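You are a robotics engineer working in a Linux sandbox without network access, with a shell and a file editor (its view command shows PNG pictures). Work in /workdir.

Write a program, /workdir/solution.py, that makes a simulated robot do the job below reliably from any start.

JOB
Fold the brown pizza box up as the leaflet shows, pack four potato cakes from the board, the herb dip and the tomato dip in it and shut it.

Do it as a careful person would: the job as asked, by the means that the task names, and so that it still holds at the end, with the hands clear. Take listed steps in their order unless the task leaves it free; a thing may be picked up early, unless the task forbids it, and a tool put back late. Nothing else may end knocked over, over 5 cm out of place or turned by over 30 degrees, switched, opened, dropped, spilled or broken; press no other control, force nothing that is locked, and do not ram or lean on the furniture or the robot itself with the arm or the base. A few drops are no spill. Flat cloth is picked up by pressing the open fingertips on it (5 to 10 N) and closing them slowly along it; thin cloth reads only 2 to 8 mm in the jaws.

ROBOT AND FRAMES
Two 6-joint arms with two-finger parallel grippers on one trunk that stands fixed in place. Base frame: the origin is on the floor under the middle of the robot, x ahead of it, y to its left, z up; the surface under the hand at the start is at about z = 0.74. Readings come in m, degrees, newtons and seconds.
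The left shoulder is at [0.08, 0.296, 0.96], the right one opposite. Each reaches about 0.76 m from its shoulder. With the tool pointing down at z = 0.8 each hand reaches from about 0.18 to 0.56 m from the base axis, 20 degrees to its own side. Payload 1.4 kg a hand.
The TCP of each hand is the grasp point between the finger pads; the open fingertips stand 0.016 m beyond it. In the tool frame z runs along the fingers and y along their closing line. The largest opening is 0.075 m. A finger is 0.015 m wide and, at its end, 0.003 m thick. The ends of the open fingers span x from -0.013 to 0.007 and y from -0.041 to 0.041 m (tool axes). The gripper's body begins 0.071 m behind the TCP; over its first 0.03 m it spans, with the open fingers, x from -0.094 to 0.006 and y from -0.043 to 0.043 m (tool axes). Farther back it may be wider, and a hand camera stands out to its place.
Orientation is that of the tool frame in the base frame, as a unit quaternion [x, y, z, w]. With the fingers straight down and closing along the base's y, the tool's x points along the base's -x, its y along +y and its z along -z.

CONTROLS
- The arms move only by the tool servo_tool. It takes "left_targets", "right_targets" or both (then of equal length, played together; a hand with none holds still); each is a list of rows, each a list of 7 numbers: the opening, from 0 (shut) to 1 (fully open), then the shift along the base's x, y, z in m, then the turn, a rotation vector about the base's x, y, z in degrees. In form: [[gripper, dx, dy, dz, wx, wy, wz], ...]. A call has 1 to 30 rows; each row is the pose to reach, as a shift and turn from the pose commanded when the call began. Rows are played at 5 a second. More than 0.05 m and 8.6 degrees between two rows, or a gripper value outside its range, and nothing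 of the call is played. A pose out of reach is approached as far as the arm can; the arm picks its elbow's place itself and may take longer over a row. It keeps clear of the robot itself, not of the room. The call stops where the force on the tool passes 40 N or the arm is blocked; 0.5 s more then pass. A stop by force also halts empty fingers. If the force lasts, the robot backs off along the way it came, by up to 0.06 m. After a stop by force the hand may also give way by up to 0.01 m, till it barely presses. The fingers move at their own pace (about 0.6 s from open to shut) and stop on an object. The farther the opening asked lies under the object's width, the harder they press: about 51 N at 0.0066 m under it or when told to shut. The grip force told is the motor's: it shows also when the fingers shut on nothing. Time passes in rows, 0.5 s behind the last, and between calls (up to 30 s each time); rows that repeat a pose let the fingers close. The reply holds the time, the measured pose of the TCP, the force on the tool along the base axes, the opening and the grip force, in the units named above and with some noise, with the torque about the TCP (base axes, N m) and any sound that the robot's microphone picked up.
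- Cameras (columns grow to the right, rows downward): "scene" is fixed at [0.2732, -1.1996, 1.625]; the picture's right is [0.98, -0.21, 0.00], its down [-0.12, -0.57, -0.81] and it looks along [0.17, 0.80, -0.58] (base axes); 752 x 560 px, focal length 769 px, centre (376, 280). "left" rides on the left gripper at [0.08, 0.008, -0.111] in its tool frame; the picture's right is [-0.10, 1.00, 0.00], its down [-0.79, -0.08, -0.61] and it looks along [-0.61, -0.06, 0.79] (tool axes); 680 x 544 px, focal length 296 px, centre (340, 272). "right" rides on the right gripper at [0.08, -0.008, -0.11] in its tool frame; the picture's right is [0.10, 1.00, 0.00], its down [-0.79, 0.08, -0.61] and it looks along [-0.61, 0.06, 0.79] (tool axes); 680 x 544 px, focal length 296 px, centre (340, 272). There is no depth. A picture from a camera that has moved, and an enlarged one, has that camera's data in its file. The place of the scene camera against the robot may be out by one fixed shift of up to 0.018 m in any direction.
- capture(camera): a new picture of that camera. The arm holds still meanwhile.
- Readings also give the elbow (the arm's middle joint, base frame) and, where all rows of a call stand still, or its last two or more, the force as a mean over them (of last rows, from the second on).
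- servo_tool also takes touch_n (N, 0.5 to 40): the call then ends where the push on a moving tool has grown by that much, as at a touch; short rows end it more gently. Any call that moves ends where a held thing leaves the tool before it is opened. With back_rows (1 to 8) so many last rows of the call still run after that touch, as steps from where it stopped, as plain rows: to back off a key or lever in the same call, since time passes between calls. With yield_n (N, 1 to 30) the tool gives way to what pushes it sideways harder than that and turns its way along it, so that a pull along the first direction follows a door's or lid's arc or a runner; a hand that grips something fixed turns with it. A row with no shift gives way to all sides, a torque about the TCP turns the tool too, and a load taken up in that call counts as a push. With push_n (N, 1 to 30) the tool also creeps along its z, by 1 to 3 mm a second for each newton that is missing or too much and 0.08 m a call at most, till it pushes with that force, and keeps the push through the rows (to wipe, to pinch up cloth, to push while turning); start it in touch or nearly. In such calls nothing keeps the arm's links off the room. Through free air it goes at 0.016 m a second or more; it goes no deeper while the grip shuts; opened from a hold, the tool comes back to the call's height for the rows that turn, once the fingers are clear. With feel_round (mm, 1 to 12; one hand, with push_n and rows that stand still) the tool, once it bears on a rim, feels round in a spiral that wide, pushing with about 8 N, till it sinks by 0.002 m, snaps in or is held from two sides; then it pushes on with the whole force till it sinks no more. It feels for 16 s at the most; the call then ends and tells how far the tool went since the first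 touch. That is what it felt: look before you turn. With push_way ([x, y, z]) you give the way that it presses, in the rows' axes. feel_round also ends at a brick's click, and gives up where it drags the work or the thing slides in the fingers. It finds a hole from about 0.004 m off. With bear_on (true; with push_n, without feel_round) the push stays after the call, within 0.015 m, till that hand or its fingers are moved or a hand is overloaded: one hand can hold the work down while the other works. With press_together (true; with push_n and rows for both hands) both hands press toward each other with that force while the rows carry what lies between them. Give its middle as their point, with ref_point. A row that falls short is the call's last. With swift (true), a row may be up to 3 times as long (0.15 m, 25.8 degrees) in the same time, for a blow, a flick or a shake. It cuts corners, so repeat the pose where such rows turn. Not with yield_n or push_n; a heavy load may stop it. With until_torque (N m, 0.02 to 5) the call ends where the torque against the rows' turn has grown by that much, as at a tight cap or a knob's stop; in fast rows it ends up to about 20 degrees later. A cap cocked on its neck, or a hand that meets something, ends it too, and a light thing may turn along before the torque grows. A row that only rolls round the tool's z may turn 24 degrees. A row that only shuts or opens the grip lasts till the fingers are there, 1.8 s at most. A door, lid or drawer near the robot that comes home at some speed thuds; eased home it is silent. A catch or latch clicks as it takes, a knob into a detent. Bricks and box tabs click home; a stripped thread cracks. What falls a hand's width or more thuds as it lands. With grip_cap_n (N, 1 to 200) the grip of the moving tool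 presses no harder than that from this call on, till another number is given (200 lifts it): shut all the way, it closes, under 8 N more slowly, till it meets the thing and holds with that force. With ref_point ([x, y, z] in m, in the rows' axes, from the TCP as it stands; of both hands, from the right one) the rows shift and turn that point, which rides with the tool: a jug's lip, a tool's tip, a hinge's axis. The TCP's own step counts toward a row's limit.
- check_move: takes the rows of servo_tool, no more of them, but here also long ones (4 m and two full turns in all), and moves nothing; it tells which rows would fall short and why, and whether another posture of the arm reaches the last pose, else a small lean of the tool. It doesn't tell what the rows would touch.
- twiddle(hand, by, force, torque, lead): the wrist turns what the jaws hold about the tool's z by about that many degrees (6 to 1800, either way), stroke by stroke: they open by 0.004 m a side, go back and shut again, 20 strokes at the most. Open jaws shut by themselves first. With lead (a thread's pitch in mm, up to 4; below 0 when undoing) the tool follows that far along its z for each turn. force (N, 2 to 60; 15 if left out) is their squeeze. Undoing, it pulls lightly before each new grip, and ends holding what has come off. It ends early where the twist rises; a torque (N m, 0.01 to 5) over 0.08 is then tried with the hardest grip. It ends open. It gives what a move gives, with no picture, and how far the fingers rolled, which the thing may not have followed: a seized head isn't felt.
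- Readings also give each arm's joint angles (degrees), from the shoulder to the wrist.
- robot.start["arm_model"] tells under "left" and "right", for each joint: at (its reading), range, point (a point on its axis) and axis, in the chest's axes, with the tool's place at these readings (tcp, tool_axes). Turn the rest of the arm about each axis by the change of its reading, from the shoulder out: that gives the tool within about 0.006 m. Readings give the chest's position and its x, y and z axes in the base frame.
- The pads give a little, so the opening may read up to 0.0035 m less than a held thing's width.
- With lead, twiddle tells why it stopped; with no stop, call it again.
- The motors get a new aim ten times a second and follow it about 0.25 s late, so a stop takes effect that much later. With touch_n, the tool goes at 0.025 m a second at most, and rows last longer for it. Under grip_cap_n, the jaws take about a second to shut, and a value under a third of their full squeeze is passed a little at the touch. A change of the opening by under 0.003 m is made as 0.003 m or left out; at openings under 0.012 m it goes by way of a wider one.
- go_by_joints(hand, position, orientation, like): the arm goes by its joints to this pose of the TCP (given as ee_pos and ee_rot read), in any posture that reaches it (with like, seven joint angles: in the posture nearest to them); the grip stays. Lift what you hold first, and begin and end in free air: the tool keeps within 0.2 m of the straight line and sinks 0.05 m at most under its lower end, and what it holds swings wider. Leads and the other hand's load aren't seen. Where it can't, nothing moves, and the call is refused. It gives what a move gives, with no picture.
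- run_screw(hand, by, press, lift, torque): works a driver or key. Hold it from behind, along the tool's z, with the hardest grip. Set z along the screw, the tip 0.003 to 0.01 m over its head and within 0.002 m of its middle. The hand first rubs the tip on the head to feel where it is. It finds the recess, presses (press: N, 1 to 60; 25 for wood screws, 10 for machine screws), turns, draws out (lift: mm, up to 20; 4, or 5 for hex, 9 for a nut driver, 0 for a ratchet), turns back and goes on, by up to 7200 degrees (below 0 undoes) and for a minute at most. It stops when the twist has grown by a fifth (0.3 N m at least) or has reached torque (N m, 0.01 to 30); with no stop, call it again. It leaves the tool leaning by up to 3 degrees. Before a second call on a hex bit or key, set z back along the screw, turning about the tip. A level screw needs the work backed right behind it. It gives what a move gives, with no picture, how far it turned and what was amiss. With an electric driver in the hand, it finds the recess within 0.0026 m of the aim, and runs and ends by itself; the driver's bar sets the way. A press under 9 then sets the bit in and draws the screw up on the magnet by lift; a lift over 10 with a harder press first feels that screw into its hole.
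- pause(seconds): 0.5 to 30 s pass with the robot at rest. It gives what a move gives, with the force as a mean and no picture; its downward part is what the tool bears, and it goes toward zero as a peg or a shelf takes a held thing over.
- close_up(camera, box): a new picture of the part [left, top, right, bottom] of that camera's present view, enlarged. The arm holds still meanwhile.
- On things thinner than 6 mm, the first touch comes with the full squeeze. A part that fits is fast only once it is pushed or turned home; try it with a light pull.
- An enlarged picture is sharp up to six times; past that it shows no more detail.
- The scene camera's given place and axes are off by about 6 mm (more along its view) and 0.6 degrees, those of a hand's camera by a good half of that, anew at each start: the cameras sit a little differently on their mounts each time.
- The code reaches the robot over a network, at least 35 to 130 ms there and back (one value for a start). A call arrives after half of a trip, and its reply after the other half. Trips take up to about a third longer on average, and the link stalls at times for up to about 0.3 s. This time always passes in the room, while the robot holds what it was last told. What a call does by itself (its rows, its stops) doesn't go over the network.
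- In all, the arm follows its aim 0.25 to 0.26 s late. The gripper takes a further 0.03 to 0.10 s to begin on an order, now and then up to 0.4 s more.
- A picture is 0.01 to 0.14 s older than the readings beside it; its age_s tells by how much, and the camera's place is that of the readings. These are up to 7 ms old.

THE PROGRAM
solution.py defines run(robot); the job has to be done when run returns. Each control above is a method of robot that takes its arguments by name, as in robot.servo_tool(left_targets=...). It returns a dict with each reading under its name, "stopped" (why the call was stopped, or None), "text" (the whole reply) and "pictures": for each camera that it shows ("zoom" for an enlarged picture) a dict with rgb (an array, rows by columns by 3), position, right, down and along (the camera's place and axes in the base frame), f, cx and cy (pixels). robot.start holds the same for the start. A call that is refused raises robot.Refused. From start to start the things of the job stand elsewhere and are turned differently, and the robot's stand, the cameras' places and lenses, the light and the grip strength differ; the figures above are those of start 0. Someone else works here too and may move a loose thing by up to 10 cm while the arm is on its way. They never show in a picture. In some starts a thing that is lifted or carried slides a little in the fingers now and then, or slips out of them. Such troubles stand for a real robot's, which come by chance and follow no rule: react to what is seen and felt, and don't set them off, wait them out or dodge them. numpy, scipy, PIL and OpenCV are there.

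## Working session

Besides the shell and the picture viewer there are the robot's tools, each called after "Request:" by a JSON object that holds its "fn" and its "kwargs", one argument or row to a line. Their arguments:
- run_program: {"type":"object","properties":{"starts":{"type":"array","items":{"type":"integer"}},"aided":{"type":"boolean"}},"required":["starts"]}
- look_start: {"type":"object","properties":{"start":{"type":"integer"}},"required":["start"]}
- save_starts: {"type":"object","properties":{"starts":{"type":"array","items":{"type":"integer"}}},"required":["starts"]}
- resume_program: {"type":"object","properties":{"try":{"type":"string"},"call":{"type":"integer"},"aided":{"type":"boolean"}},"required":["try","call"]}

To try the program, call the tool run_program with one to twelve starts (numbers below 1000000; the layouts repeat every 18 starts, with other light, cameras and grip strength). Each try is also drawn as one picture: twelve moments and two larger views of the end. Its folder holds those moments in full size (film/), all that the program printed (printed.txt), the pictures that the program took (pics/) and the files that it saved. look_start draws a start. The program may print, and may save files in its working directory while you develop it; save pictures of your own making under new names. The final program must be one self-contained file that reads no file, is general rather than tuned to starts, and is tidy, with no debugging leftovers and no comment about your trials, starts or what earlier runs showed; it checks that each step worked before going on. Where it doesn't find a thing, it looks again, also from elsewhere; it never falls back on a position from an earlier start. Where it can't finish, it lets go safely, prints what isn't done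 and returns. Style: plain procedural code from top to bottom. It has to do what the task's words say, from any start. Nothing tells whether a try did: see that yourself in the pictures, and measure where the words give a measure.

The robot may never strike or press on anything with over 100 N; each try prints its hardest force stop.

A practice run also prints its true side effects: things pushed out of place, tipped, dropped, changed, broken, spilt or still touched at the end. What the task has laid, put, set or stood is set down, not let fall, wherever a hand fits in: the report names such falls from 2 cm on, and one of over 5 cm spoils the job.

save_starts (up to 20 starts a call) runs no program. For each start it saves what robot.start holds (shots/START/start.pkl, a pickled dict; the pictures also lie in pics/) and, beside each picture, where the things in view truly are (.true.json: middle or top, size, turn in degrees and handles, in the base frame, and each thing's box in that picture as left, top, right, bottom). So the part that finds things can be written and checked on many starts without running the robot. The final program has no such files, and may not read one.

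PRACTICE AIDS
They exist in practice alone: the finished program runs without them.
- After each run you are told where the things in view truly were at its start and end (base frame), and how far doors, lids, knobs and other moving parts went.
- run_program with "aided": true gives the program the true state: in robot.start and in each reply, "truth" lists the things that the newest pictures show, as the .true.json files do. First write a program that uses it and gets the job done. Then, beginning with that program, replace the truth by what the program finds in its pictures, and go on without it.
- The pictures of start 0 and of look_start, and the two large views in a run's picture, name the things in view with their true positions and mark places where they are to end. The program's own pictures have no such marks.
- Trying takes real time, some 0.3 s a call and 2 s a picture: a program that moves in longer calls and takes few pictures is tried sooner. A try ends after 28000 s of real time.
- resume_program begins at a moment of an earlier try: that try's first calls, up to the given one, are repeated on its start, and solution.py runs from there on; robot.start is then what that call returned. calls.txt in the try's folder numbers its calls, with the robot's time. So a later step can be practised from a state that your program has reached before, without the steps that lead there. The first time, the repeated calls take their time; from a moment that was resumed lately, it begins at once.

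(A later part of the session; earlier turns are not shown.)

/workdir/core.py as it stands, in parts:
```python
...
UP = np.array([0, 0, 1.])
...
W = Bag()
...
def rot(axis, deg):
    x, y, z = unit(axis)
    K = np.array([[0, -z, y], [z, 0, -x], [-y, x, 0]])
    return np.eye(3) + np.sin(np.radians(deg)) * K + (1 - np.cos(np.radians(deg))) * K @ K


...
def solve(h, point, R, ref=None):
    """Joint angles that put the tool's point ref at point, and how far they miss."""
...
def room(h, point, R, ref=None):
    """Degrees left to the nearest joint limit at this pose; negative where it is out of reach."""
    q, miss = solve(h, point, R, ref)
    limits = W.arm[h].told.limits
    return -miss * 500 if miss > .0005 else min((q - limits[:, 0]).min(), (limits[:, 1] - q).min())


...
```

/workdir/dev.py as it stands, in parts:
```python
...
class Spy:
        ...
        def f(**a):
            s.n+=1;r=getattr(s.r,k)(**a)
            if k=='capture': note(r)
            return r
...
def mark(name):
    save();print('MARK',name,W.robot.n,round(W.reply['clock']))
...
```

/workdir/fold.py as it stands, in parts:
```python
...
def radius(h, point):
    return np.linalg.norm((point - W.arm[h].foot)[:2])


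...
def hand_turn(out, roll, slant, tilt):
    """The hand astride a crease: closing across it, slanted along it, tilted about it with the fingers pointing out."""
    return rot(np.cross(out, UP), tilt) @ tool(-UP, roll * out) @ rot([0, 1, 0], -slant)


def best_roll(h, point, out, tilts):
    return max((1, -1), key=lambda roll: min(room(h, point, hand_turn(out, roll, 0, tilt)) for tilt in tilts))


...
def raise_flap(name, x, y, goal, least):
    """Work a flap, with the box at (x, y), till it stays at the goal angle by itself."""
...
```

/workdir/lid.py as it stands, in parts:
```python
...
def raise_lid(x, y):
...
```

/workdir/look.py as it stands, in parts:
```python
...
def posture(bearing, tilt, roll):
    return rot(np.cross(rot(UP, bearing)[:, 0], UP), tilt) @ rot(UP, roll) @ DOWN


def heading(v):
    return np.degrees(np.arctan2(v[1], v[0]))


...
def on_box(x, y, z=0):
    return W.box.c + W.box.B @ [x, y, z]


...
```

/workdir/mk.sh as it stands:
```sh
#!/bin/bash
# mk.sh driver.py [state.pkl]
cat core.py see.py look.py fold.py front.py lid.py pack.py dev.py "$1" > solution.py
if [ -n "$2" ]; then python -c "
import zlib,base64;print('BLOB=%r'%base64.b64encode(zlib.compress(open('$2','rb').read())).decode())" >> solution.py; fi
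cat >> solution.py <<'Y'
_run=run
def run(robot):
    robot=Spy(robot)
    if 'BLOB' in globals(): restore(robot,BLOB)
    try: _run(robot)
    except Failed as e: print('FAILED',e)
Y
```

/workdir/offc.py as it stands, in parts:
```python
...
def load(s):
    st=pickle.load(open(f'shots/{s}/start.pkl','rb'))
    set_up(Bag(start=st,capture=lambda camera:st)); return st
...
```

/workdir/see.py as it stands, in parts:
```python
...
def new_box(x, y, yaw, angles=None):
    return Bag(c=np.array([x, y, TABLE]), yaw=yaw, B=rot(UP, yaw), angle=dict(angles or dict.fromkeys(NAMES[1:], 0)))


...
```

```bash
cd /workdir && cat see.py
```

```text
# ---------------------------------------------------------------- the box as a set of hinged panels

def both_halves(half):
    return half + [(-x, y) for x, y in half[::-1]]


def mirrored(outline, sx=-1, sy=1):
    return [(sx * x, sy * y) for x, y in outline[::sx * sy]]


HALF = .0015
SIDE = [(.0965, -.0985), (.1476, -.0985), (.1476, .0995), (.0965, .0995)]
EAR = [(.100, -.1585), (.136, -.1585), (.146, -.139), (.146, -.098), (.100, -.098)]
WING = [(.092, .161), (.1003, .1627), (.108, .168), (.120, .182), (.135, .208), (.135, .324), (.092, .341)]
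# Name: (panel it hangs on, a point of its crease, the way it points when flat, outline). The box's +x is its near side, +y its lid.
PANELS = {
    'base': (None, (0, 0), (0, 0), both_halves([(.0965, -.1015), (.0965, .1015)])),
    'near side': ('base', (.0965, 0), (1, 0), SIDE),
    'far side': ('base', (-.0965, 0), (-1, 0), mirrored(SIDE)),
    'near front ear': ('near side', (0, -.0982), (0, -1), EAR),
    'far front ear': ('far side', (0, -.0982), (0, -1), mirrored(EAR)),
    'near back ear': ('near side', (0, .0982), (0, 1), mirrored(EAR, 1, -1)),
    'far back ear': ('far side', (0, .0982), (0, 1), mirrored(EAR, -1, -1)),
    'front wall': ('base', (0, -.1015), (0, -1), both_halves([(.098, -.1525), (.098, -.1015)])),
    'wall top': ('front wall', (0, -.1525), (0, -1), both_halves([(.0945, -.1594), (.0945, -.1525)])),
    'inner wall': ('wall top', (0, -.1594), (0, -1), both_halves([(.0915, -.2096), (.0945, -.1594)])),
    'back wall': ('base', (0, .1015), (0, 1), both_halves([(.0965, .1015), (.0965, .155)])),
    'lid': ('back wall', (0, .155), (0, 1), both_halves([(.092, .155), (.092, .347)])),
    'near wing': ('lid', (.092, 0), (1, 0), WING),
    'far wing': ('lid', (-.092, 0), (-1, 0), mirrored(WING)),
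    'flap': ('lid', (0, .347), (0, 1), both_halves([(.087, .347), (.075, .390)])),
}
NAMES = list(PANELS)
CORNERS = [np.array([(x, y, z) for x, y in PANELS[n][3] for z in (-HALF, HALF)]) for n in NAMES]


def outline_samples():
    """Points along all panels' edges: panel number, place and outward direction."""
    rows = []
    for i, name in enumerate(NAMES):
        outline = np.array(PANELS[name][3])
        for a, b in zip(outline, np.roll(outline, -1, 0)):
            length = np.linalg.norm(b - a)
            t, count = (b - a) / length, int((length - .004) / .005) + 1
            for s in (np.arange(count) - (count - 1) / 2) * .005 + length / 2:
                x, y = a + t * s
                on_tab = y < -.209 and .032 < abs(x) < .074
                if length > .008 and not on_tab:
                    rows.append([i, x, y, 0, t[1], -t[0], 0])
    rows = np.array(rows)
    return rows[:, 0].astype(int), rows[:, 1:4], rows[:, 4:7]


SAMPLE_PANEL, SAMPLE_AT, SAMPLE_OUT = outline_samples()


def new_box(x, y, yaw, angles=None):
    return Bag(c=np.array([x, y, TABLE]), yaw=yaw, B=rot(UP, yaw), angle=dict(angles or dict.fromkeys(NAMES[1:], 0)))


def panel_frames(box):
    frames = {'base': (box.B, box.c + UP * HALF)}
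    for name in NAMES[1:]:
        parent, pivot, out, _ = PANELS[name]
        Q, pivot, (R, t) = rot([out[1], -out[0], 0], box.angle[name]), np.r_[pivot, 0], frames[parent]
        frames[name] = R @ Q, t + R @ (pivot - Q @ pivot)
    return np.array([R for R, t in frames.values()]), np.array([t for R, t in frames.values()])


def panel_corners(box):
    return [corners @ R.T + t for corners, R, t in zip(CORNERS, *panel_frames(box))]


# ---------------------------------------------------------------- pictures

GRID = .004
MAP_X, MAP_Y = np.arange(.08, .8, GRID), np.arange(-.85, .5, GRID)
GRIPPER = [np.array([(x, s * y, z) for x, y, z in points for s in (-1, 1)]) for points in (
    [(.012, .008, .022), (.012, .028, -.06), (-.05, .028, -.06)],
    [(.008, .046, -.068), (-.05, .046, -.068), (.008, .04, -.14)])]


def camera_pose(view, model, mount):
    a = W.arm[view.camera]
    p, R = forward(model, view.q)[:2]
    return p + R @ (a.camera_p + mount[:3]), R @ Rot.from_rotvec(mount[3:]).as_matrix() @ a.camera_R


def project(view, points):
    d = (points - view.p) @ view.R
    return view.centre + view.f * d[..., :2] / np.maximum(d[..., 2:], .02)


def on_plane(view, pixel, z):
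    ray = view.R @ np.r_[(pixel - view.centre) / view.f, 1]
    return view.p + ray * (z - view.p[2]) / ray[2]


def fill(shape, polygons):
    mask = np.zeros(shape, np.uint8)
    for points in polygons:
        cv2.fillConvexPoly(mask, cv2.convexHull(np.round((points - .5) * 16).astype(np.int32)), 1, shift=4)
    return mask


def sample(image, pixels):
    return map_coordinates(image, [pixels[..., 1] - .5, pixels[..., 0] - .5], order=1)


def picture_pose(picture):
    return np.array(picture['position']), Rot.from_matrix(np.column_stack([picture['right'], picture['down'], picture['along']])).as_matrix()


def take_view(camera):
    """A new picture, with its camera's pose as well as that is known. The fingers of a hand that looks are shut."""
    picture = W.robot.capture(camera=camera)['pictures'][camera]
    view = Bag(camera=camera, rgb=picture['rgb'], f=picture['f'], centre=np.array([picture['cx'], picture['cy']]))
    view.p, view.R = picture_pose(picture)
    view.free = np.ones(view.rgb.shape[:2], np.float32)
    if camera in HANDS:
        a = W.arm[camera]
        R = view.R @ a.camera_R.T
        p = view.p - R @ a.camera_p
        view.q = inverse(a.told, p, R, read_joints(camera), slack=10)[0] - .08 * a.slip
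        view.free -= fill(view.free.shape, [project(view, points @ R.T + p) for points in GRIPPER])
        view.p, view.R = camera_pose(view, a.true, a.mount)
    return view


def from_above(view, image, z=TABLE, xs=MAP_X, ys=MAP_Y):
    points = np.stack(np.meshgrid(xs, ys, [z], indexing='ij'), -1)[:, :, 0]
    return sample(image, project(view, points)) * ((points - view.p) @ view.R[:, 2] > .05)


def table_colour(views):
    """Gains that make the table grey: it is the coolest large patch of the work area."""
    colours = np.vstack([np.stack([from_above(v, v.rgb[..., k] * v.free)[MAP_X > .36] for k in range(3)], -1).reshape(-1, 3) for v in views])
    colours = colours[(colours.min(1) > 70) & (colours.max(1) < 250)]
    warmth = (colours[:, 0] - colours[:, 2]) / colours.sum(1)
    grey = np.median(colours[abs(warmth - np.percentile(warmth, 15)) < .01], 0)
    return (grey.mean() / grey).astype(np.float32)


def develop(view):
    """Add the view's warmth, and its evidence for card: 1 card, -1 something else, 0 unknown."""
    rgb = view.rgb.astype(np.float32)
    rgb[..., 0] = np.maximum(rgb[..., 0], (rgb[..., 0] > 247) * (1.8 * rgb[..., 1] - .8 * rgb[..., 2]))  # red burns out first on bright card
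    rgb = cv2.GaussianBlur(rgb, (0, 0), .8) * W.gain[view.camera]
    view.light = rgb.mean(-1)
    view.warmth = (rgb[..., 0] - rgb[..., 2]) / (3 * view.light + 20)
    view.green = (rgb[..., 1] - (rgb[..., 0] + rgb[..., 2]) / 2) / (3 * view.light + 20)
    view.card = np.clip((view.warmth - .1) / .025, -1, 1) * np.clip((view.light - 15) / 30, 0, 1) * view.free
    view.card[view.warmth > .3] = 0
    return view


# ---------------------------------------------------------------- fitting the box to pictures

def search(views, box, distance, turns):
    """The pose near the given one at which the box's shadow, cast from the cameras, covers the most card."""
    best, half, reach = (-np.inf, box), 125, int(distance / GRID)
    centre = (box.c[:2] - [MAP_X[0], MAP_Y[0]]) / GRID
    maps = [cv2.warpAffine(from_above(v, v.card), np.array([[1, 0, half + reach - centre[1]], [0, 1, half + reach - centre[0]]]),
                           (2 * (half + reach) + 1,) * 2) for v in views]
    for turn in turns:
        corners, score = panel_corners(new_box(*box.c[:2], box.yaw + turn, box.angle)), 0
        for view, evidence in zip(views, maps):
            cast = [view.p + (P - view.p) * (view.p[2] - TABLE) / np.maximum(view.p[2] - P[:, 2:], .03) for P in corners]
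            shadow = fill((2 * half + 1,) * 2, [(P - box.c)[:, 1::-1] / GRID + half + .5 for P in cast])
            score = score + cv2.matchTemplate(evidence, shadow.astype(np.float32), cv2.TM_CCORR)
        shifts = (np.moveaxis(np.indices(score.shape), 0, -1) - reach) * GRID
        score = score - 1000 * np.linalg.norm(shifts, axis=-1) - abs(turn)
        k = np.unravel_index(score.argmax(), score.shape)
        if score[k] > best[0]:
            best = score[k], new_box(*(box.c[:2] + shifts[k]), box.yaw + turn, box.angle)
    return best[1]


def silhouette(view, box):
    return fill(view.free.shape, [project(view, P) for P in panel_corners(box)])


def find_edges(view, box, reach):
    """Pair points of the model's silhouette with the nearest edge of the card in the picture."""
    R, t = (v[SAMPLE_PANEL] for v in panel_frames(box))
    P, out, face = (R @ SAMPLE_AT[..., None])[..., 0] + t, (R @ SAMPLE_OUT[..., None])[..., 0], R[:, :, 2]
    middle = project(view, P)
    along = project(view, P + 1e-4 * np.cross(face, out)) - middle
    normal = along[:, ::-1] * [1, -1] / (np.linalg.norm(along, axis=1, keepdims=True) + 1e-12)
    normal *= np.sign(((project(view, P + 1e-4 * out) - middle) * normal).sum(1))[:, None]
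    side = np.sign(((project(view, P + 1e-4 * face) - middle) * normal).sum(1)) * HALF
    pixel, depth = project(view, P + face * side[:, None]), (P - view.p) @ view.R[:, 2]
    mask, usable = silhouette(view, box), depth > .05
    for gap in (2 + .002 * view.f / np.maximum(depth, .05), 3 + .005 * view.f / np.maximum(depth, .05)):
        beyond = pixel + normal * gap[:, None]
        usable &= (sample(mask, beyond) == 0) & (sample(view.free, beyond) == 1)
    i = np.flatnonzero(usable & (sample(view.free, pixel - 4 * normal) == 1))
    steps = np.arange(-reach - 4, reach + 4.1, .5)
    line = pixel[i, None] + normal[i, None] * steps[:, None]
    warmth, free = sample(view.warmth, line), sample(view.free, line)
    inside, outside, slope = warmth[:, :-16], warmth[:, 16:], warmth[:, 6:-10] - warmth[:, 10:-6]
    fits = (inside > .1) & (outside < .11) & (inside - outside > .04) & (free[:, 16:] == 1)
    score = np.where(fits, slope, 0) / (1 + (steps[8:-8] / reach) ** 2)
    k, r = score[:, 1:-1].argmax(1) + 1, np.arange(len(i))
    a, b, c = slope[r, k - 1], slope[r, k], slope[r, k + 1]
    found = steps[8:-8][k] + .25 * np.clip((a - c) / np.minimum(a - 2 * b + c, -1e-6), -2, 2)
    good = score[r, k] > .015
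    j = i[good]
    return Bag(panel=SAMPLE_PANEL[j], at=SAMPLE_AT[j] + np.outer(side[j], UP), normal=normal[j], pixel=pixel[j] + normal[j] * found[good, None], tried=SAMPLE_PANEL[i])


def fit(views, box, camera_spread, box_spread, reaches):
    """Adjust the box's pose and crease angles and the cameras, each within its spread, till the silhouettes lie on the card's edges."""
    def varied(x):
        moved = [Bag(**{**vars(v), 'p': v.p + y[:3], 'R': Rot.from_rotvec(y[3:]).as_matrix() @ v.R}) for v, y in zip(views, x[17:].reshape(-1, 6))]
        return moved, new_box(*(box.c[:2] + x[:2]), box.yaw + x[2], {n: box.angle[n] + d for n, d in zip(NAMES[1:], x[3:])})

    def misses(x):
        moved, trial = varied(x)
        R, t = panel_frames(trial)
        return np.concatenate([((project(v, (R[e.panel] @ e.at[..., None])[..., 0] + t[e.panel]) - e.pixel) * e.normal).sum(1) for v, e in zip(moved, edges)])

    spread = np.r_[box_spread, np.tile(np.repeat(camera_spread, 3), len(views))]
    basis = np.diag(spread)[:, spread > 0]
    u = np.zeros(basis.shape[1])
    for reach in reaches:
        moved, trial = varied(basis @ u)
        edges = [find_edges(v, trial, reach) for v in moved]
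        e = misses(basis @ u)
        J = np.column_stack([(misses(basis @ u + 1e-4 * b) - e) / 1e-4 for b in basis.T])
        step = np.zeros(len(u))
        for width_px in np.geomspace(reach, reach / 4, 6):
            weight = 1 / (1 + ((e + J @ step) / width_px) ** 2) ** 2 / 2
            information = J.T @ (J * weight[:, None]) + np.eye(len(u))
            step = -np.linalg.solve(information, J.T @ (weight * e) + u)
        u += step
    moved, trial = varied(basis @ u)
    return Bag(views=moved, box=trial, covariance=basis @ np.linalg.inv(information) @ basis.T, edges=edges,
               tried=np.concatenate([e.tried for e in edges]), hits=np.concatenate([e.panel for e in edges])[abs(misses(basis @ u)) < 1.5])


def scan_angle(views, box, name, angles):
    """The angle of one crease at which the box's silhouettes cover the most card."""
    def cover(angle):
        trial = new_box(*box.c[:2], box.yaw, {**box.angle, name: angle})
        return sum(v.card[silhouette(v, trial) > 0].sum() for v in views) - 2 * abs(angle - box.angle[name])

    return max(angles, key=cover)


def fit_box(views, box, worked, distance, turn):
    """The box near the given state, of which the worked creases' angles are only guessed."""
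    camera = [.0012, .004]
    box = search(views, box, distance, np.arange(-turn, turn + 1, 3))
    box = fit(views, box, camera, np.r_[.01, .01, 3, [12 * (n in worked) for n in NAMES[1:]]], (14, 7)).box
    for name in worked:
        box.angle[name] = scan_angle(views, box, name, np.arange(-4, 125, 4))
    return fit(views, box, camera, np.r_[.01, .01, 3, [15 if n in worked else 2 for n in NAMES[1:]]], (10, 6, 4, 2.5))


# ---------------------------------------------------------------- the table's edge and the food

FINE_X, FINE_Y = np.arange(.15, .8, .002), np.arange(-.45, .5, .002)


def table_edge(views):
    grey = sum(from_above(v, (abs(v.warmth) < .03) * (v.light > 60) * v.free) for v in views)
    other = sum(from_above(v, (v.warmth > .04) * (v.card < 0) * v.free) for v in views)
    share = ((grey - other) / (grey + other + 1))[:, (MAP_Y > -.7) & (MAP_Y < .3)].mean(1)
    return MAP_X[np.argmax(np.cumsum(-share)[MAP_X < .45])] + GRID / 2


def find_food(view, floor):
    """The cakes and dips in the view, taken to stand at this height; a dip is a coloured ring round a white label."""
    r = np.hypot(*np.mgrid[-17:18, -17:18]) * .002
    band = lambda inner, outer: ((r >= inner) & (r < outer)) / ((r >= inner) & (r < outer)).sum()
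    disc, ring, found = band(0, .026) - .5 * band(.028, .033), band(.018, .023) - band(0, .014), []
    for kind, colour, height, shape in (('cake', (view.warmth > .24) & (view.green > -.07), .014, disc), ('tomato dip', view.green < -.07, .026, ring),
                                        ('herb dip', (view.green > .05) & (view.warmth > -.03), .026, ring)):
        score = cv2.filter2D(from_above(view, colour * view.free, floor + height, FINE_X, FINE_Y), -1, shape)
        while score.max() > .55:
            i, j = np.unravel_index(score.argmax(), score.shape)
            near = np.hypot(FINE_X[:, None] - FINE_X[i], FINE_Y - FINE_Y[j]) < .035
            weight = np.maximum(score - .9 * score[i, j], 0) * near
            at = np.array([weight.sum(1) @ FINE_X / weight.sum(), weight.sum(0) @ FINE_Y / weight.sum(), floor])
            steep = unit(view.p - at)[2]
            if steep > .6:
                found.append(Bag(kind=kind, at=at, worth=score[i, j] * steep))
            score[near] = 0
    return found


def merge_food(found):
    kept = []
    for item in sorted(found, key=lambda f: -f.worth):
        if all(np.linalg.norm(item.at[:2] - k.at[:2]) > .035 for k in kept):
            kept.append(item)
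    return kept


# ---------------------------------------------------------------- calibrating the arms on the flat blank

def camera_from_blank(view, box):
    """Where the camera truly stood against the flat blank, with the covariance of that."""
    seen = search([view], box, .06, np.arange(-12, 13, 3))
    Q = box.B @ seen.B.T
    view = Bag(**{**vars(view), 'p': box.c + Q @ (view.p - seen.c), 'R': Q @ view.R})
    return fit([view], box, [.03, .1], np.zeros(17), (24, 16, 8, 4, 2.5))


def calibrate(views, box):
    """Find each arm's errors and its camera's mount, and the blank's pose, from views of the flat blank."""
    def misses(u):
        x = u * spread
        Q, centre, out = rot(UP, x[-1]), box.c + np.r_[x[-3:-1], 0], []
        arms = {h: (corrected(W.arm[h].told, y[:11]), y[11:]) for h, y in zip(HANDS, x[:-3].reshape(2, -1))}
        for f in fits:
            p, R = camera_pose(f.view, *arms[f.view.camera])
            out.append(f.whiten @ np.r_[Q.T @ (p - centre) + box.c - f.view.p, rotvec(Q.T @ R @ f.view.R.T)])
        return np.r_[np.ravel(out), u - usual / spread]

    fits = [f for f in (camera_from_blank(v, box) for v in views) if len(f.hits) > max(60, .6 * len(f.tried))]
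    for f in fits:
        f.view = f.views[0]
        f.whiten = np.linalg.inv(np.linalg.cholesky(f.covariance[17:, 17:] / 2 + np.diag([.0007] * 3 + [.003] * 3) ** 2))
    spread = np.r_[np.tile([1.5] * 6 + [.009, .005, .003, .006, .008] + [.003] * 3 + [.006] * 3, 2), .05, .05, 10]
    usual = np.r_[np.tile([0, .8] + [0] * 6 + [.002, 0, -.012] + [0] * 6, 2), 0, 0, 0]
    u = usual / spread
    for limit in (12, 6, np.inf):
        if min(sum(f.view.camera == h for f in fits) for h in HANDS) < 5:
            return None
        u = least_squares(misses, u, loss='soft_l1', f_scale=1.5, max_nfev=12).x
        off = np.linalg.norm(misses(u)[:-len(u)].reshape(-1, 6), axis=1)
        fits = [f for f, e in zip(fits, off) if e < limit]
    x = u * spread
    for h, y in zip(HANDS, x[:-3].reshape(2, -1)):
        a = W.arm[h]
        a.true, a.mount = corrected(a.told, y[:11]), y[11:]
        a.p, a.R = forward(a.true, a.q)[:2]
        print('cal', h[0], y[:6].round(1), (y[6:9] * 1000).round(), np.degrees(y[9:11]).round(1), (y[11:14] * 1000).round(1), len(fits), off.mean().round(1))  #DEV
    for view in views:
        view.p, view.R = camera_pose(view, W.arm[view.camera].true, W.arm[view.camera].mount)
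    return new_box(*(box.c[:2] + x[-3:-1]), box.yaw + x[-1])
```

```bash
cd /workdir && cat old/c6/e20.py | head -80; cat offc.py; ls old old/c6
```

```text
def steps(h,c,B,path,tag,n=1,each=True):
    ws=sweep(h,c,B,path,25)
    if each:
        for w in ws: move(h,w,way(n=n));rp(tag,h)
    else: move(h,*ws,way(n=n));rp(tag,h)
def run(robot):
    begin(robot);h='right'
    move('left',way(g=.6,n=2));rp('start','left')
    c,B=tbox();roll=best_roll('left',c,B[:,1],30)
    def L(y,z,t,w,f=0,d=0,g=None): return way(c+B@[0,y,z],hand_turn(B[:,1],roll,0,t),w/.075 if g is None else g,f*B[:,1]-d*UP,ref=tip(w/.075,roll),step=.012)
    move('left',L(-.078,.11,0,.04),way(n=2),L(-.078,.03,0,.04),way(n=1),way(g=0,n=5),grip_cap_n=35);rp('pinch','left')
    steps(h,c,B,[(.15,.1,55,1),(.1,.11,55,2),(.068,.105,50,2,1)],'down',each=False)
    move('left',L(-.083,.035,0,.03),L(-.083,.044,30,.035),L(-.083,.047,55,.04),way(n=1));rp('fork','left')
    steps(h,c,B,[(.035,.105,40,1,1),(0,.102,30,0,1)],'down',each=False)
    snap('left')
    for v in ((-.085,.045,42,.035,1),(-.087,.043,30,.035,1),(-.0885,.042,20,.035,1)):
        move('left',L(*v),way(n=1));rp('steep','left')
    snap('left')
    steps(h,c,B,[(-.02,.10,30,0,4),(-.02,.085,30,0,7),(-.02,.075,30,0,10)],'on')
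    snap('left')
    move('left',L(-.103,.075,20,.035,-1,-2),L(-.14,.11,30,.035));rp('out','left')
    steps(h,c,B,[(-.02,.056,25,0,10),(-.02,.056,25,0,0),(-.02,.08,25),(.05,.14,35)],'off')
    W.reply=robot.pause(seconds=20);rp('rest',h);snap('left')
HIDE+=['ear','wall top','inner','front wall','side','wing']
import pickle,json,time,numpy as np
from PIL import Image
[exec(open(f+'.py').read(),globals()) for f in('core','see','look','fold','front','lid','pack')]
np.set_printoptions(precision=3,suppress=True,linewidth=200)
def load(s):
    st=pickle.load(open(f'shots/{s}/start.pkl','rb'))
    set_up(Bag(start=st,capture=lambda camera:st)); return st
def draw(view,box,edges=None,sc=1):
    im=cv2.resize(view.rgb,None,fx=sc,fy=sc,interpolation=cv2.INTER_CUBIC)
    fr=cv2.resize(view.free,None,fx=sc,fy=sc);im[fr<.5]=im[fr<.5]//2+np.array([0,60,0],np.uint8)
    for P in panel_corners(box):
        if ((P-view.p)@view.R[:,2]).min()>.02: cv2.polylines(im,[np.round((project(view,(P[::2]+P[1::2])/2)*sc-.5)*16).astype(np.int32)],True,(0,0,255),1,cv2.LINE_AA,4)
    if edges is not None:
        for u in edges.pixel: cv2.circle(im,tuple(np.round((u*sc-.5)*16).astype(int)),20,(255,0,0),-1,cv2.LINE_AA,4)
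    return im
def sheet(ims,cols,name='v/s.png'):
    h,w=max(i.shape[0] for i in ims),max(i.shape[1] for i in ims);S=np.zeros((h*-(-len(ims)//cols),w*cols,3),np.uint8)
    for k,i in enumerate(ims): S[k//cols*h:][:i.shape[0],k%cols*w:][:,:i.shape[1]]=i
    Image.fromarray(S).save(name)
old:
a1.py
a2.py
a3.py
a4.py
a5.py
a6.py
a7.py
c6
e1.py
e2.py
e3.py
e4.py
e5.py
e6.py
e7.py
front_c7.py
lib1.py

old/c6:
D.pkl
cal0.pkl
cal3.pkl
core.py
dev.py
e1.py
e10.py
e11.py
e12.py
e13.py
e14.py
e15.py
e16.py
e17.py
e18.py
e19.py
e2.py
e20.py
e21.py
e3.py
e4.py
e5.py
e6.py
e7.py
e8.py
e9.py
fing0.pkl
fing3.pkl
fold.py
front.py
lib.py
lid.py
look.py
off.py
see.py
survey.py
t1.py
t2.py
t3.py
t6.py
t7.py
t8.py
vis.py
```

```bash
cd /workdir && cat old/c6/lid.py; grep -n "def best_roll" -A6 old/c6/fold.py; grep -n "def hand_turn" -A4 old/c6/fold.py; ls runs | tail -5; cat last.sh
```

```text
def chain(wall, lid, along, depth=0):
    """Point (towards the lid, up) of the lid in the box's frame, for given crease angles."""
    a, t = np.radians([wall, wall + lid])
    return np.array([0, .1015 + .0535 * np.cos(a) + along * np.cos(t) - depth * np.sin(t), .0015 + .0535 * np.sin(a) + along * np.sin(t) + depth * np.cos(t)])


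def pull_lid(h, c, B, goal):
    def pose(wall, lid, **k):
        R = rot(B[:, 0], (wall + lid) * .65 - 15) @ R0
        return way(c + B @ (chain(wall, lid, .075, .02) + [.092, 0, 0]), R, **k)

    R0 = tool(-UP, B[:, 0])
    start = pose(0, 0)
    reach_over(h, start.at, start.R, .04, tip(), .08)
    move(h, way(start.at + UP * .04, start.R, .5), start, way(n=1), way(g=0, n=6), grip_cap_n=30);rp('pinch', h)
    move(h, *[pose(a, min(a * .5, 8 + a * .22), push=B @ chain(a, 90, 1) * np.interp(a, (0, 17, 60), (0, 2, 3.5))) for a in np.linspace(0, goal, 10)], way(n=3));rp('pulled', h)
    move(h, *[pose(a, a * .2, push=0 * UP) for a in np.linspace(goal, goal / 2, 4)], way(g=.5, n=3), way(pose(goal / 2, 0).at + UP * .09));rp('let', h)


def sweep(h, c, B, path, forward=25):
    """Lead the shut fingertips along (y, z, tilt, forward push, down push) in the box's frame."""
    def pose(y, z, tilt, ahead=0, down=0):
        R = rot(B[:, 1], forward * side) @ hand_turn(-B[:, 1], roll, 0, tilt)
        return way(c + B @ [0, y, z], R, 0, -ahead * B[:, 1] - down * UP, step=.012)
    side = np.sign((rot(B[:, 1], 10) @ -UP)[0])
    roll = 1 if hand_turn(-B[:, 1], 1, 0, 0)[0, 0] < 0 else -1
    return [pose(*v) for v in path]
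110:def best_roll(h, crease, out, tilt):
111-    return max((1, -1), key=lambda r: min(room(h, crease, hand_turn(out, r, 0, t)) for t in (0, tilt)))
3:def hand_turn(out, roll, slant, tilt):
4-    """The hand astride a crease: closing across it, slanted along it, tilted about it with the fingers pointing out."""
5-    return rot(np.cross(out, UP), tilt) @ tool(-UP, roll * out) @ rot([0, 1, 0], -slant)
6-
7-
082_start0
083_start0
084_start0
085_start0
086_start0
#!/bin/bash
# prints newest run dir
ls -d runs/* | sort | tail -${1:-1}
```

```bash
cd /workdir && cat > e6.py <<'E'
def run(robot):
    LOUD[0]=0;HIDE.extend(['ear','wall top','inner','front wall','side'])
    food=min(f.at[1] for f in W.food);y=min(-.09,food-.178);print(W.edge,[(f.kind,f.at[:2]) for f in W.food])
    raise_flap('near wing',max(.405,W.edge+.1),y,89,85)
    raise_flap('far wing',.385,y,89,85)
    raise_flap('flap',.41,y,48,40)
    mark('wings');LOUD[0]=1
    raise_lid(.36,y);mark('lid')
E
./mk.sh e6.py runs/086_start0/st863.pkl; ls runs/086_start0/st*
```

```text
runs/086_start0/st712.pkl
runs/086_start0/st757.pkl
runs/086_start0/st791.pkl
runs/086_start0/st805.pkl
runs/086_start0/st863.pkl
```

Request:
{"fn": "resume_program", "kwargs": {
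  "try": "086_start0",
  "call": 863,
  "aided": true
}}

```text
start 0: the program ran to its end; ended at 1686 s after 332 calls; force stops 0; side effects: none; picture: runs/087_start0/film.png
truly, at the start (base frame, m): brown pizza box middle [0.413, -0.176, 0.741], turned -142.0 degrees; potato cake middle [0.521, 0.133, 0.758], turned -109.0 degrees; brown pizza box inside top [0.414, -0.177, 0.743], turned -142.0 degrees; potato cake middle [0.547, 0.215, 0.758], turned -39.0 degrees; potato cake middle [0.464, 0.244, 0.758], turned 101.0 degrees; potato cake middle [0.439, 0.162, 0.758], turned 31.0 degrees; herb dip middle [0.353, 0.19, 0.761], turned 71.0 degrees; tomato dip middle [0.381, 0.272, 0.761], turned 71.0 degrees; brown pizza box front wall middle [0.335, -0.076, 0.741], turned to -0.0 degrees (shut 90.0, open 0.0); brown pizza box wall top middle [0.317, -0.053, 0.741], turned to -0.0 degrees (shut 90.0, open 0.0); brown pizza box inner wall middle [0.299, -0.031, 0.741], turned to 0.0 degrees (shut 90.0, open 0.0); brown pizza box right front ear middle [0.239, -0.151, 0.741], turned to -0.0 degrees (shut 90.0, open 0.0); board middle [0.45, 0.202, 0.744], turned 71.0 degrees; brown pizza box right side middle [0.317, -0.251, 0.741], turned to 0.0 degrees (shut 90.0, open 0.0); brown pizza box left front ear middle [0.43, 0.0, 0.741], turned to -0.0 degrees (shut 90.0, open 0.0); brown pizza box left side middle [0.509, -0.1, 0.741], turned to 0.0 degrees (shut 90.0, open 0.0)
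truly, at the end (base frame, m): brown pizza box middle [0.361, -0.089, 0.741], turned -179.0 degrees; potato cake middle [0.521, 0.133, 0.758], turned -109.0 degrees; brown pizza box inside top [0.361, -0.091, 0.743], turned -179.0 degrees; potato cake middle [0.547, 0.215, 0.758], turned -39.0 degrees; potato cake middle [0.464, 0.244, 0.758], turned 101.0 degrees; potato cake middle [0.439, 0.162, 0.758], turned 31.0 degrees; herb dip middle [0.353, 0.19, 0.761], turned 71.0 degrees; tomato dip middle [0.381, 0.272, 0.761], turned 71.0 degrees; brown pizza box lid flap middle [0.364, -0.405, 0.874], turned to 70.3 degrees (shut 90.0, open 0.0); brown pizza box wall top middle [0.36, 0.009, 0.793], turned to 77.8 degrees (shut 90.0, open 0.0); brown pizza box lid middle [0.364, -0.322, 0.809], turned to -1.1 degrees (shut 90.0, open 0.0); brown pizza box inner wall middle [0.36, 0.006, 0.769], turned to 101.2 degrees (shut 90.0, open 0.0); brown pizza box front wall middle [0.36, 0.013, 0.767], turned to 89.6 degrees (shut 90.0, open 0.0); brown pizza box left lid wing middle [0.454, -0.315, 0.829], turned to 93.2 degrees (shut 90.0, open 0.0); brown pizza box right lid wing middle [0.272, -0.317, 0.829], turned to 90.7 degrees (shut 90.0, open 0.0); brown pizza box right side middle [0.264, -0.09, 0.767], turned to 89.5 degrees (shut 90.0, open 0.0)
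truly, parts that move: brown pizza box front wall turns from 90 (shut) to 0 (open) degrees: -0 at the start, -0 to 90.6 on the way, 89.6 at the end; brown pizza box wall top turns from 90 (shut) to 0 (open) degrees: -0 at the start, -0 to 79.6 on the way, 77.8 at the end; brown pizza box inner wall turns from 90 (shut) to 0 (open) degrees: 0 at the start, 0 to 124.5 on the way, 101.2 at the end; brown pizza box right front ear turns from 90 (shut) to 0 (open) degrees: -0 at the start, -0 to 90.6 on the way, 89.6 at the end; brown pizza box right side turns from 90 (shut) to 0 (open) degrees: 0 at the start, 0 to 90 on the way, 89.5 at the end; brown pizza box left front ear turns from 90 (shut) to 0 (open) degrees: -0 at the start, -0 to 90 on the way, 89.6 at the end; brown pizza box left side turns from 90 (shut) to 0 (open) degrees: 0 at the start, 0 to 88.8 on the way, 88.6 at the end; brown pizza box right back ear turns from 90 (shut) to 0 (open) degrees: 89.6 at the start, 88.4 to 90.1 on the way, 89.5 at the end
0.23000000000000015 [('cake', array([0.436, 0.162])), ('herb dip', array([0.348, 0.189])), ('tomato dip', array([0.376, 0.27 ])), ('cake', array([0.459, 0.243])), ('cake', array([0.518, 0.134])), ('cake', array([0.543, 0.215]))]
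1196 see877 @405,-97,181 d1,0,-0.5 380/398 | 
1219 see893 @404,-96,181 d1,2,-0.1 361/376 nw=19 | rlw=17
1244 see909 @405,-95,183 d1,1,0.2 365/371 nw=32 | rlw=30
1268 see925 @407,-95,183 d1,0,-0.2 368/385 nw=67 | rlw=66
1298 see945 @408,-95,184 d1,0,0.3 399/419 nw=95 | rlw=94
1319 see959 @387,-88,181 d1,0,-0.2 396/408 | rlw=94
1343 see975 @385,-85,181 d1,1,0.2 386/405 fw=9 | llw=11 rlw=94
1369 see991 @378,-83,179 d1,0,-0.6 374/416 fw=23 | llw=27 rlw=93
1395 see1007 @370,-81,178 d2,-1,-0.8 378/414 fw=36 | llw=40 rlw=93
1422 see1023 @383,-91,181 d1,0,0.1 400/418 | llw=40 rlw=93
1447 see1039 @370,-89,182 d1,1,0.2 368/388 fw=66 | llw=66 rlw=93
1477 see1059 @362,-90,181 d1,0,-0.7 375/407 fw=94 | llw=93 rlw=93
1499 see1073 @407,-88,181 d1,0,0.3 274/284 | llw=93 rlw=93
1524 see1089 @408,-86,181 d1,0,0.1 279/289 f=16 | llw=93 lf=16 rlw=93
1548 see1105 @409,-80,181 d1,0,0.1 274/287 f=30 | llw=93 lf=30 rlw=93
1573 see1121 @408,-82,181 d1,0,0.3 287/293 f=70 | llw=93 lf=70 rlw=93
MARK wings 1121 1573
1598 see1137 @361,-88,181 d1,2,-0.5 497/541 | rlw=93
1614   pinch r 96,225,18 94,225,18 z 0,-26,-96 w2 g32 F -1,1,2 rlw=90
1617   pulled r 95,164,108 93,164,108 z 1,43,-90 w2 g31 F 3,3,-6 l=-4 rlw=90
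1634   sweep r -3,317,24 -3,317,24 z -23,-82,-52 w0 g0 F -4,5,-3 lf=70
1639   sweep r -2,95,93 -2,95,93 z -23,-83,-50 w0 g0 F -4,6,-2 bw=90 l=11
1644   sweep r -6,337,102 -6,337,102 z -30,-71,-64 w0 g0 F 3,-4,1 lf=70
1653 see1167 @361,-90,181 d2,0,0.3 422/490 bw=29 l=-1 | llw=93 lf=70 rlw=91
HITCH lift_lid a move is out of the right hand's reach
1669 see1181 @360,-91,181 d1,-1,-0.8 432/509 bw=29 l=-1 | llw=93 lf=70 rlw=91
HITCH lift_lid a move is out of the right hand's reach
1686 see1195 @360,-90,181 d1,-1,-0.7 426/492 bw=28 l=-1 | llw=93 lf=70 rlw=91
FAILED the back wall does not stay up
```

```bash
cd /workdir && cat > t16.py <<'E'
exec(open('offc.py').read());load(0)
def bl(y,z,tilt,fw):
    back=W.box.B[:,1]
    roll = max((1, -1), key=lambda r: hand_turn(-back, r, 0, 0)[:, 0] @ W.box.B[:, 0])
    return on_box(0,y,z),rot(back,fw)@hand_turn(-back,roll,0,tilt)
for x,y,yaw in((.385,-.165,181),(.385,-.165,168),(.35,-.165,181),(.385,-.12,181),(.385,-.09,181)):
    W.box=new_box(x,y,yaw);print(x,y,yaw)
    for fw in (25,35):
      print('  fw',fw,[ (py,pz,next((t for t in range(60,0,-2) if room('right',*bl(py,pz,t,fw))>2),-1)) for py,pz in((.42,.16),(.39,.05),(.36,.025),(.32,.025),(.32,.06),(.27,.09),(.22,.1),(.17,.09),(.1,.11),(.035,.105),(-.02,.06))])
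E
python t16.py; python - <<'E'
import pickle
L=pickle.load(open('/workdir/LAY.pkl','rb'));print(type(L)); print(L[0] if 0 in L or isinstance(L,list) else list(L.items())[0])
E
```

```text
0.385 -0.165 181
  fw 25 [(0.42, 0.16, 24), (0.39, 0.05, 38), (0.36, 0.025, 44), (0.32, 0.025, 50), (0.32, 0.06, 48), (0.27, 0.09, 52), (0.22, 0.1, 58), (0.17, 0.09, 60), (0.1, 0.11, 60), (0.035, 0.105, 60), (-0.02, 0.06, 60)]
  fw 35 [(0.42, 0.16, 28), (0.39, 0.05, 40), (0.36, 0.025, 46), (0.32, 0.025, 52), (0.32, 0.06, 50), (0.27, 0.09, 54), (0.22, 0.1, 60), (0.17, 0.09, 60), (0.1, 0.11, 60), (0.035, 0.105, 60), (-0.02, 0.06, 60)]
0.385 -0.165 168
  fw 25 [(0.42, 0.16, 34), (0.39, 0.05, 50), (0.36, 0.025, 56), (0.32, 0.025, 60), (0.32, 0.06, 58), (0.27, 0.09, 60), (0.22, 0.1, 60), (0.17, 0.09, 60), (0.1, 0.11, 60), (0.035, 0.105, 60), (-0.02, 0.06, 60)]
  fw 35 [(0.42, 0.16, 38), (0.39, 0.05, 52), (0.36, 0.025, 56), (0.32, 0.025, 60), (0.32, 0.06, 60), (0.27, 0.09, 60), (0.22, 0.1, 60), (0.17, 0.09, 60), (0.1, 0.11, 60), (0.035, 0.105, 60), (-0.02, 0.06, 60)]
0.35 -0.165 181
  fw 25 [(0.42, 0.16, 24), (0.39, 0.05, 40), (0.36, 0.025, 46), (0.32, 0.025, 52), (0.32, 0.06, 50), (0.27, 0.09, 54), (0.22, 0.1, 60), (0.17, 0.09, 60), (0.1, 0.11, 60), (0.035, 0.105, 60), (-0.02, 0.06, 60)]
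  fw 35 [(0.42, 0.16, 28), (0.39, 0.05, 42), (0.36, 0.025, 48), (0.32, 0.025, 52), (0.32, 0.06, 50), (0.27, 0.09, 54), (0.22, 0.1, 60), (0.17, 0.09, 60), (0.1, 0.11, 60), (0.035, 0.105, 60), (-0.02, 0.06, 60)]
0.385 -0.12 181
  fw 25 [(0.42, 0.16, 30), (0.39, 0.05, 44), (0.36, 0.025, 50), (0.32, 0.025, 56), (0.32, 0.06, 54), (0.27, 0.09, 58), (0.22, 0.1, 60), (0.17, 0.09, 60), (0.1, 0.11, 60), (0.035, 0.105, 60), (-0.02, 0.06, 60)]
  fw 35 [(0.42, 0.16, 34), (0.39, 0.05, 48), (0.36, 0.025, 52), (0.32, 0.025, 58), (0.32, 0.06, 56), (0.27, 0.09, 60), (0.22, 0.1, 60), (0.17, 0.09, 60), (0.1, 0.11, 60), (0.035, 0.105, 60), (-0.02, 0.06, 60)]
0.385 -0.09 181
  fw 25 [(0.42, 0.16, 34), (0.39, 0.05, 48), (0.36, 0.025, 54), (0.32, 0.025, 60), (0.32, 0.06, 58), (0.27, 0.09, 60), (0.22, 0.1, 60), (0.17, 0.09, 60), (0.1, 0.11, 60), (0.035, 0.105, 60), (-0.02, 0.06, 60)]
  fw 35 [(0.42, 0.16, 38), (0.39, 0.05, 52), (0.36, 0.025, 56), (0.32, 0.025, 60), (0.32, 0.06, 60), (0.27, 0.09, 60), (0.22, 0.1, 60), (0.17, 0.09, 60), (0.1, 0.11, 60), (0.035, 0.105, 60), (-0.02, 0.06, 60)]
<class 'dict'>
namespace(E=np.float64(0.23600000000000015), box=(0.413, -0.176, 218.0), board=array([[0.54997171, 0.07767922, 0.744     ],
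       [0.2946817 , 0.16558262, 0.744     ],
       [0.6053183 , 0.23841738, 0.744     ],
       [0.35002829, 0.32632078, 0.744     ]]), food={'potato cake[0.521, 0.133, 0.758]': [0.521, 0.133, 0.758], 'potato cake[0.547, 0.215, 0.758]': [0.547, 0.215, 0.758], 'potato cake[0.464, 0.244, 0.758]': [0.464, 0.244, 0.758], 'potato cake[0.439, 0.162, 0.758]': [0.439, 0.162, 0.758], 'herb dip': [0.353, 0.19, 0.761], 'tomato dip': [0.381, 0.272, 0.761]})
```

```bash
cd /workdir && cat > t17.py <<'E'
exec(open('offc.py').read());load(0)
L=pickle.load(open('LAY.pkl','rb'))
def least_slant(h, point, bearing):
    return next((t for t in range(8, 45, 2) if all(room(h, point + UP*z, posture(bearing, t, bearing)) > 1 for z in (0, .1))), 99)
for s,l in sorted(L.items()):
    F=np.array(list(l.food.values()))[:,:2]
    def ymax(x): return min(-.085,*[f[1]-.103-np.sqrt(max(0,.068**2-max(0,abs(f[0]-x)-.1)**2)) for f in F if abs(f[0]-x)<.168])
    lo=max(.33,l.E+.05)
    x=next((x for x in np.arange(.39,lo,-.01) if radius('left',np.array([x+.038,ymax(x)-.055,0]))<.575),lo);y=ymax(x)
    W.box=new_box(x,y,181)
    P=on_box(-.038,.055,.01);P2=on_box(-.038,.002,.01)
    far=max(F,key=lambda f:radius('left',np.r_[f,0]));fp=np.r_[far,.755]
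    print(s,'E%.3f'%l.E,'box %.3f %.3f'%(x,y),'r%.3f'%radius('left',P),[least_slant('left',P,-89+d) for d in (0,10,20,30)],[least_slant('left',P2,-89+d) for d in (0,10,20)],'pick',far,least_slant('left',fp,heading(fp-W.arm['left'].foot)),'pinch',round(room('left',on_box(0,-.08,.11),hand_turn(W.box.B[:,1],best_roll('left',W.box.c,W.box.B[:,1],(0,30)),0,0))))
E
python t17.py
```

```text
0 E0.236 box 0.390 -0.085 r0.574 [34, 26, 24, 24] [20, 28, 16] pick [0.547 0.215] 8 pinch 15
1 E0.336 box 0.390 -0.085 r0.574 [34, 26, 24, 24] [20, 28, 16] pick [0.623 0.105] 28 pinch 15
2 E0.300 box 0.390 -0.085 r0.574 [34, 26, 24, 24] [20, 28, 16] pick [0.531 0.109] 10 pinch 15
3 E0.276 box 0.390 -0.085 r0.574 [34, 26, 24, 24] [20, 28, 16] pick [0.609 0.243] 20 pinch 15
4 E0.328 box 0.378 -0.102 r0.579 [28, 26, 26, 24] [22, 22, 16] pick [0.568 0.065] 20 pinch 15
5 E0.264 box 0.390 -0.085 r0.574 [34, 26, 24, 24] [20, 28, 16] pick [0.554 0.168] 10 pinch 15
6 E0.240 box 0.380 -0.088 r0.570 [32, 24, 24, 22] [16, 14, 14] pick [0.542 0.061] 16 pinch 17
7 E0.328 box 0.390 -0.085 r0.574 [34, 26, 24, 24] [20, 28, 16] pick [0.614 0.259] 20 pinch 15
8 E0.320 box 0.390 -0.085 r0.574 [34, 26, 24, 24] [20, 28, 16] pick [0.61  0.143] 24 pinch 15
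9 E0.296 box 0.346 -0.157 r0.606 [36, 32, 30, 30] [22, 26, 22] pick [0.58  0.019] 28 pinch -6
10 E0.240 box 0.330 -0.152 r0.593 [30, 28, 28, 28] [24, 18, 18] pick [0.506 0.146] 8 pinch -4
11 E0.316 box 0.366 -0.113 r0.581 [28, 26, 26, 26] [20, 16, 16] pick [0.617 0.015] 34 pinch -16
12 E0.284 box 0.370 -0.097 r0.570 [26, 24, 24, 22] [14, 14, 14] pick [0.544 0.108] 12 pinch 17
13 E0.324 box 0.390 -0.085 r0.574 [34, 26, 24, 24] [20, 28, 16] pick [0.618 0.136] 26 pinch 15
14 E0.252 box 0.330 -0.145 r0.587 [28, 32, 26, 26] [22, 18, 16] pick [0.541 0.028] 20 pinch -5
15 E0.236 box 0.380 -0.091 r0.572 [26, 24, 24, 24] [18, 14, 14] pick [0.496 0.166] 8 pinch 16
16 E0.184 box 0.330 -0.158 r0.598 [32, 36, 28, 28] [20, 20, 20] pick [0.43  0.013] 8 pinch -3
17 E0.268 box 0.390 -0.085 r0.574 [34, 26, 24, 24] [20, 28, 16] pick [0.586 0.183] 16 pinch 15
```

```bash
cd /workdir && cat > t17.py <<'E'
exec(open('offc.py').read());load(0)
print(W.arm['left'].told.limits.T)
W.box=new_box(.39,-.085,181)
P=on_box(-.038,.002,.01)
for t in range(12,32,2):
    b=-79
    print(t,*[(np.round(q).astype(int),round(m*1000,1)) for q,m in (solve('left',P+UP*z,posture(b,t,b)) for z in (0,.1))])
E
python t17.py
```

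```text
[[-148.  -88.    2.  -88.    2. -118.]
 [ 173.  118.  175.   88.  178.  118.]]
12 (array([ 47,  74,  35,  61,  84, -32]), np.float64(0.0)) (array([ 47,  67,  27,  76,  84, -32]), np.float64(10.7))
14 (array([ 46,  70,  43,  55,  82, -32]), np.float64(0.0)) (array([ 46,  73,  14,  81,  82, -32]), np.float64(4.7))
16 (array([ 46, 118,   2,  88,  81, -32]), np.float64(303.7)) (array([ 46,  81,   2,  88,  81, -32]), np.float64(22.8))
18 (array([ 46, 118,   2,  88,  80, -32]), np.float64(306.0)) (array([ 46,  61,  38,  66,  80, -32]), np.float64(0.0))
20 (array([ 45, 118,   2,  88,  79, -32]), np.float64(308.4)) (array([ 45,  57,  45,  61,  79, -32]), np.float64(0.0))
22 (array([ 45,  60,  63,  38,  78, -32]), np.float64(0.0)) (array([ 45, 118,   2,  88,  78, -32]), np.float64(381.6))
24 (array([ 44,  59,  67,  34,  77, -32]), np.float64(0.0)) (array([ 44, 118,   2,  88,  77, -32]), np.float64(383.4))
26 (array([ 44,  57,  70,  31,  75, -32]), np.float64(0.0)) (array([ 44, 118,   2,  88,  75, -32]), np.float64(385.1))
28 (array([ 43,  56,  74,  27,  74, -32]), np.float64(0.0)) (array([ 43,  48,  64,  44,  74, -32]), np.float64(0.0))
30 (array([ 43,  54,  77,  24,  73, -32]), np.float64(0.0)) (array([ 43,  46,  68,  41,  73, -32]), np.float64(0.0))
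```

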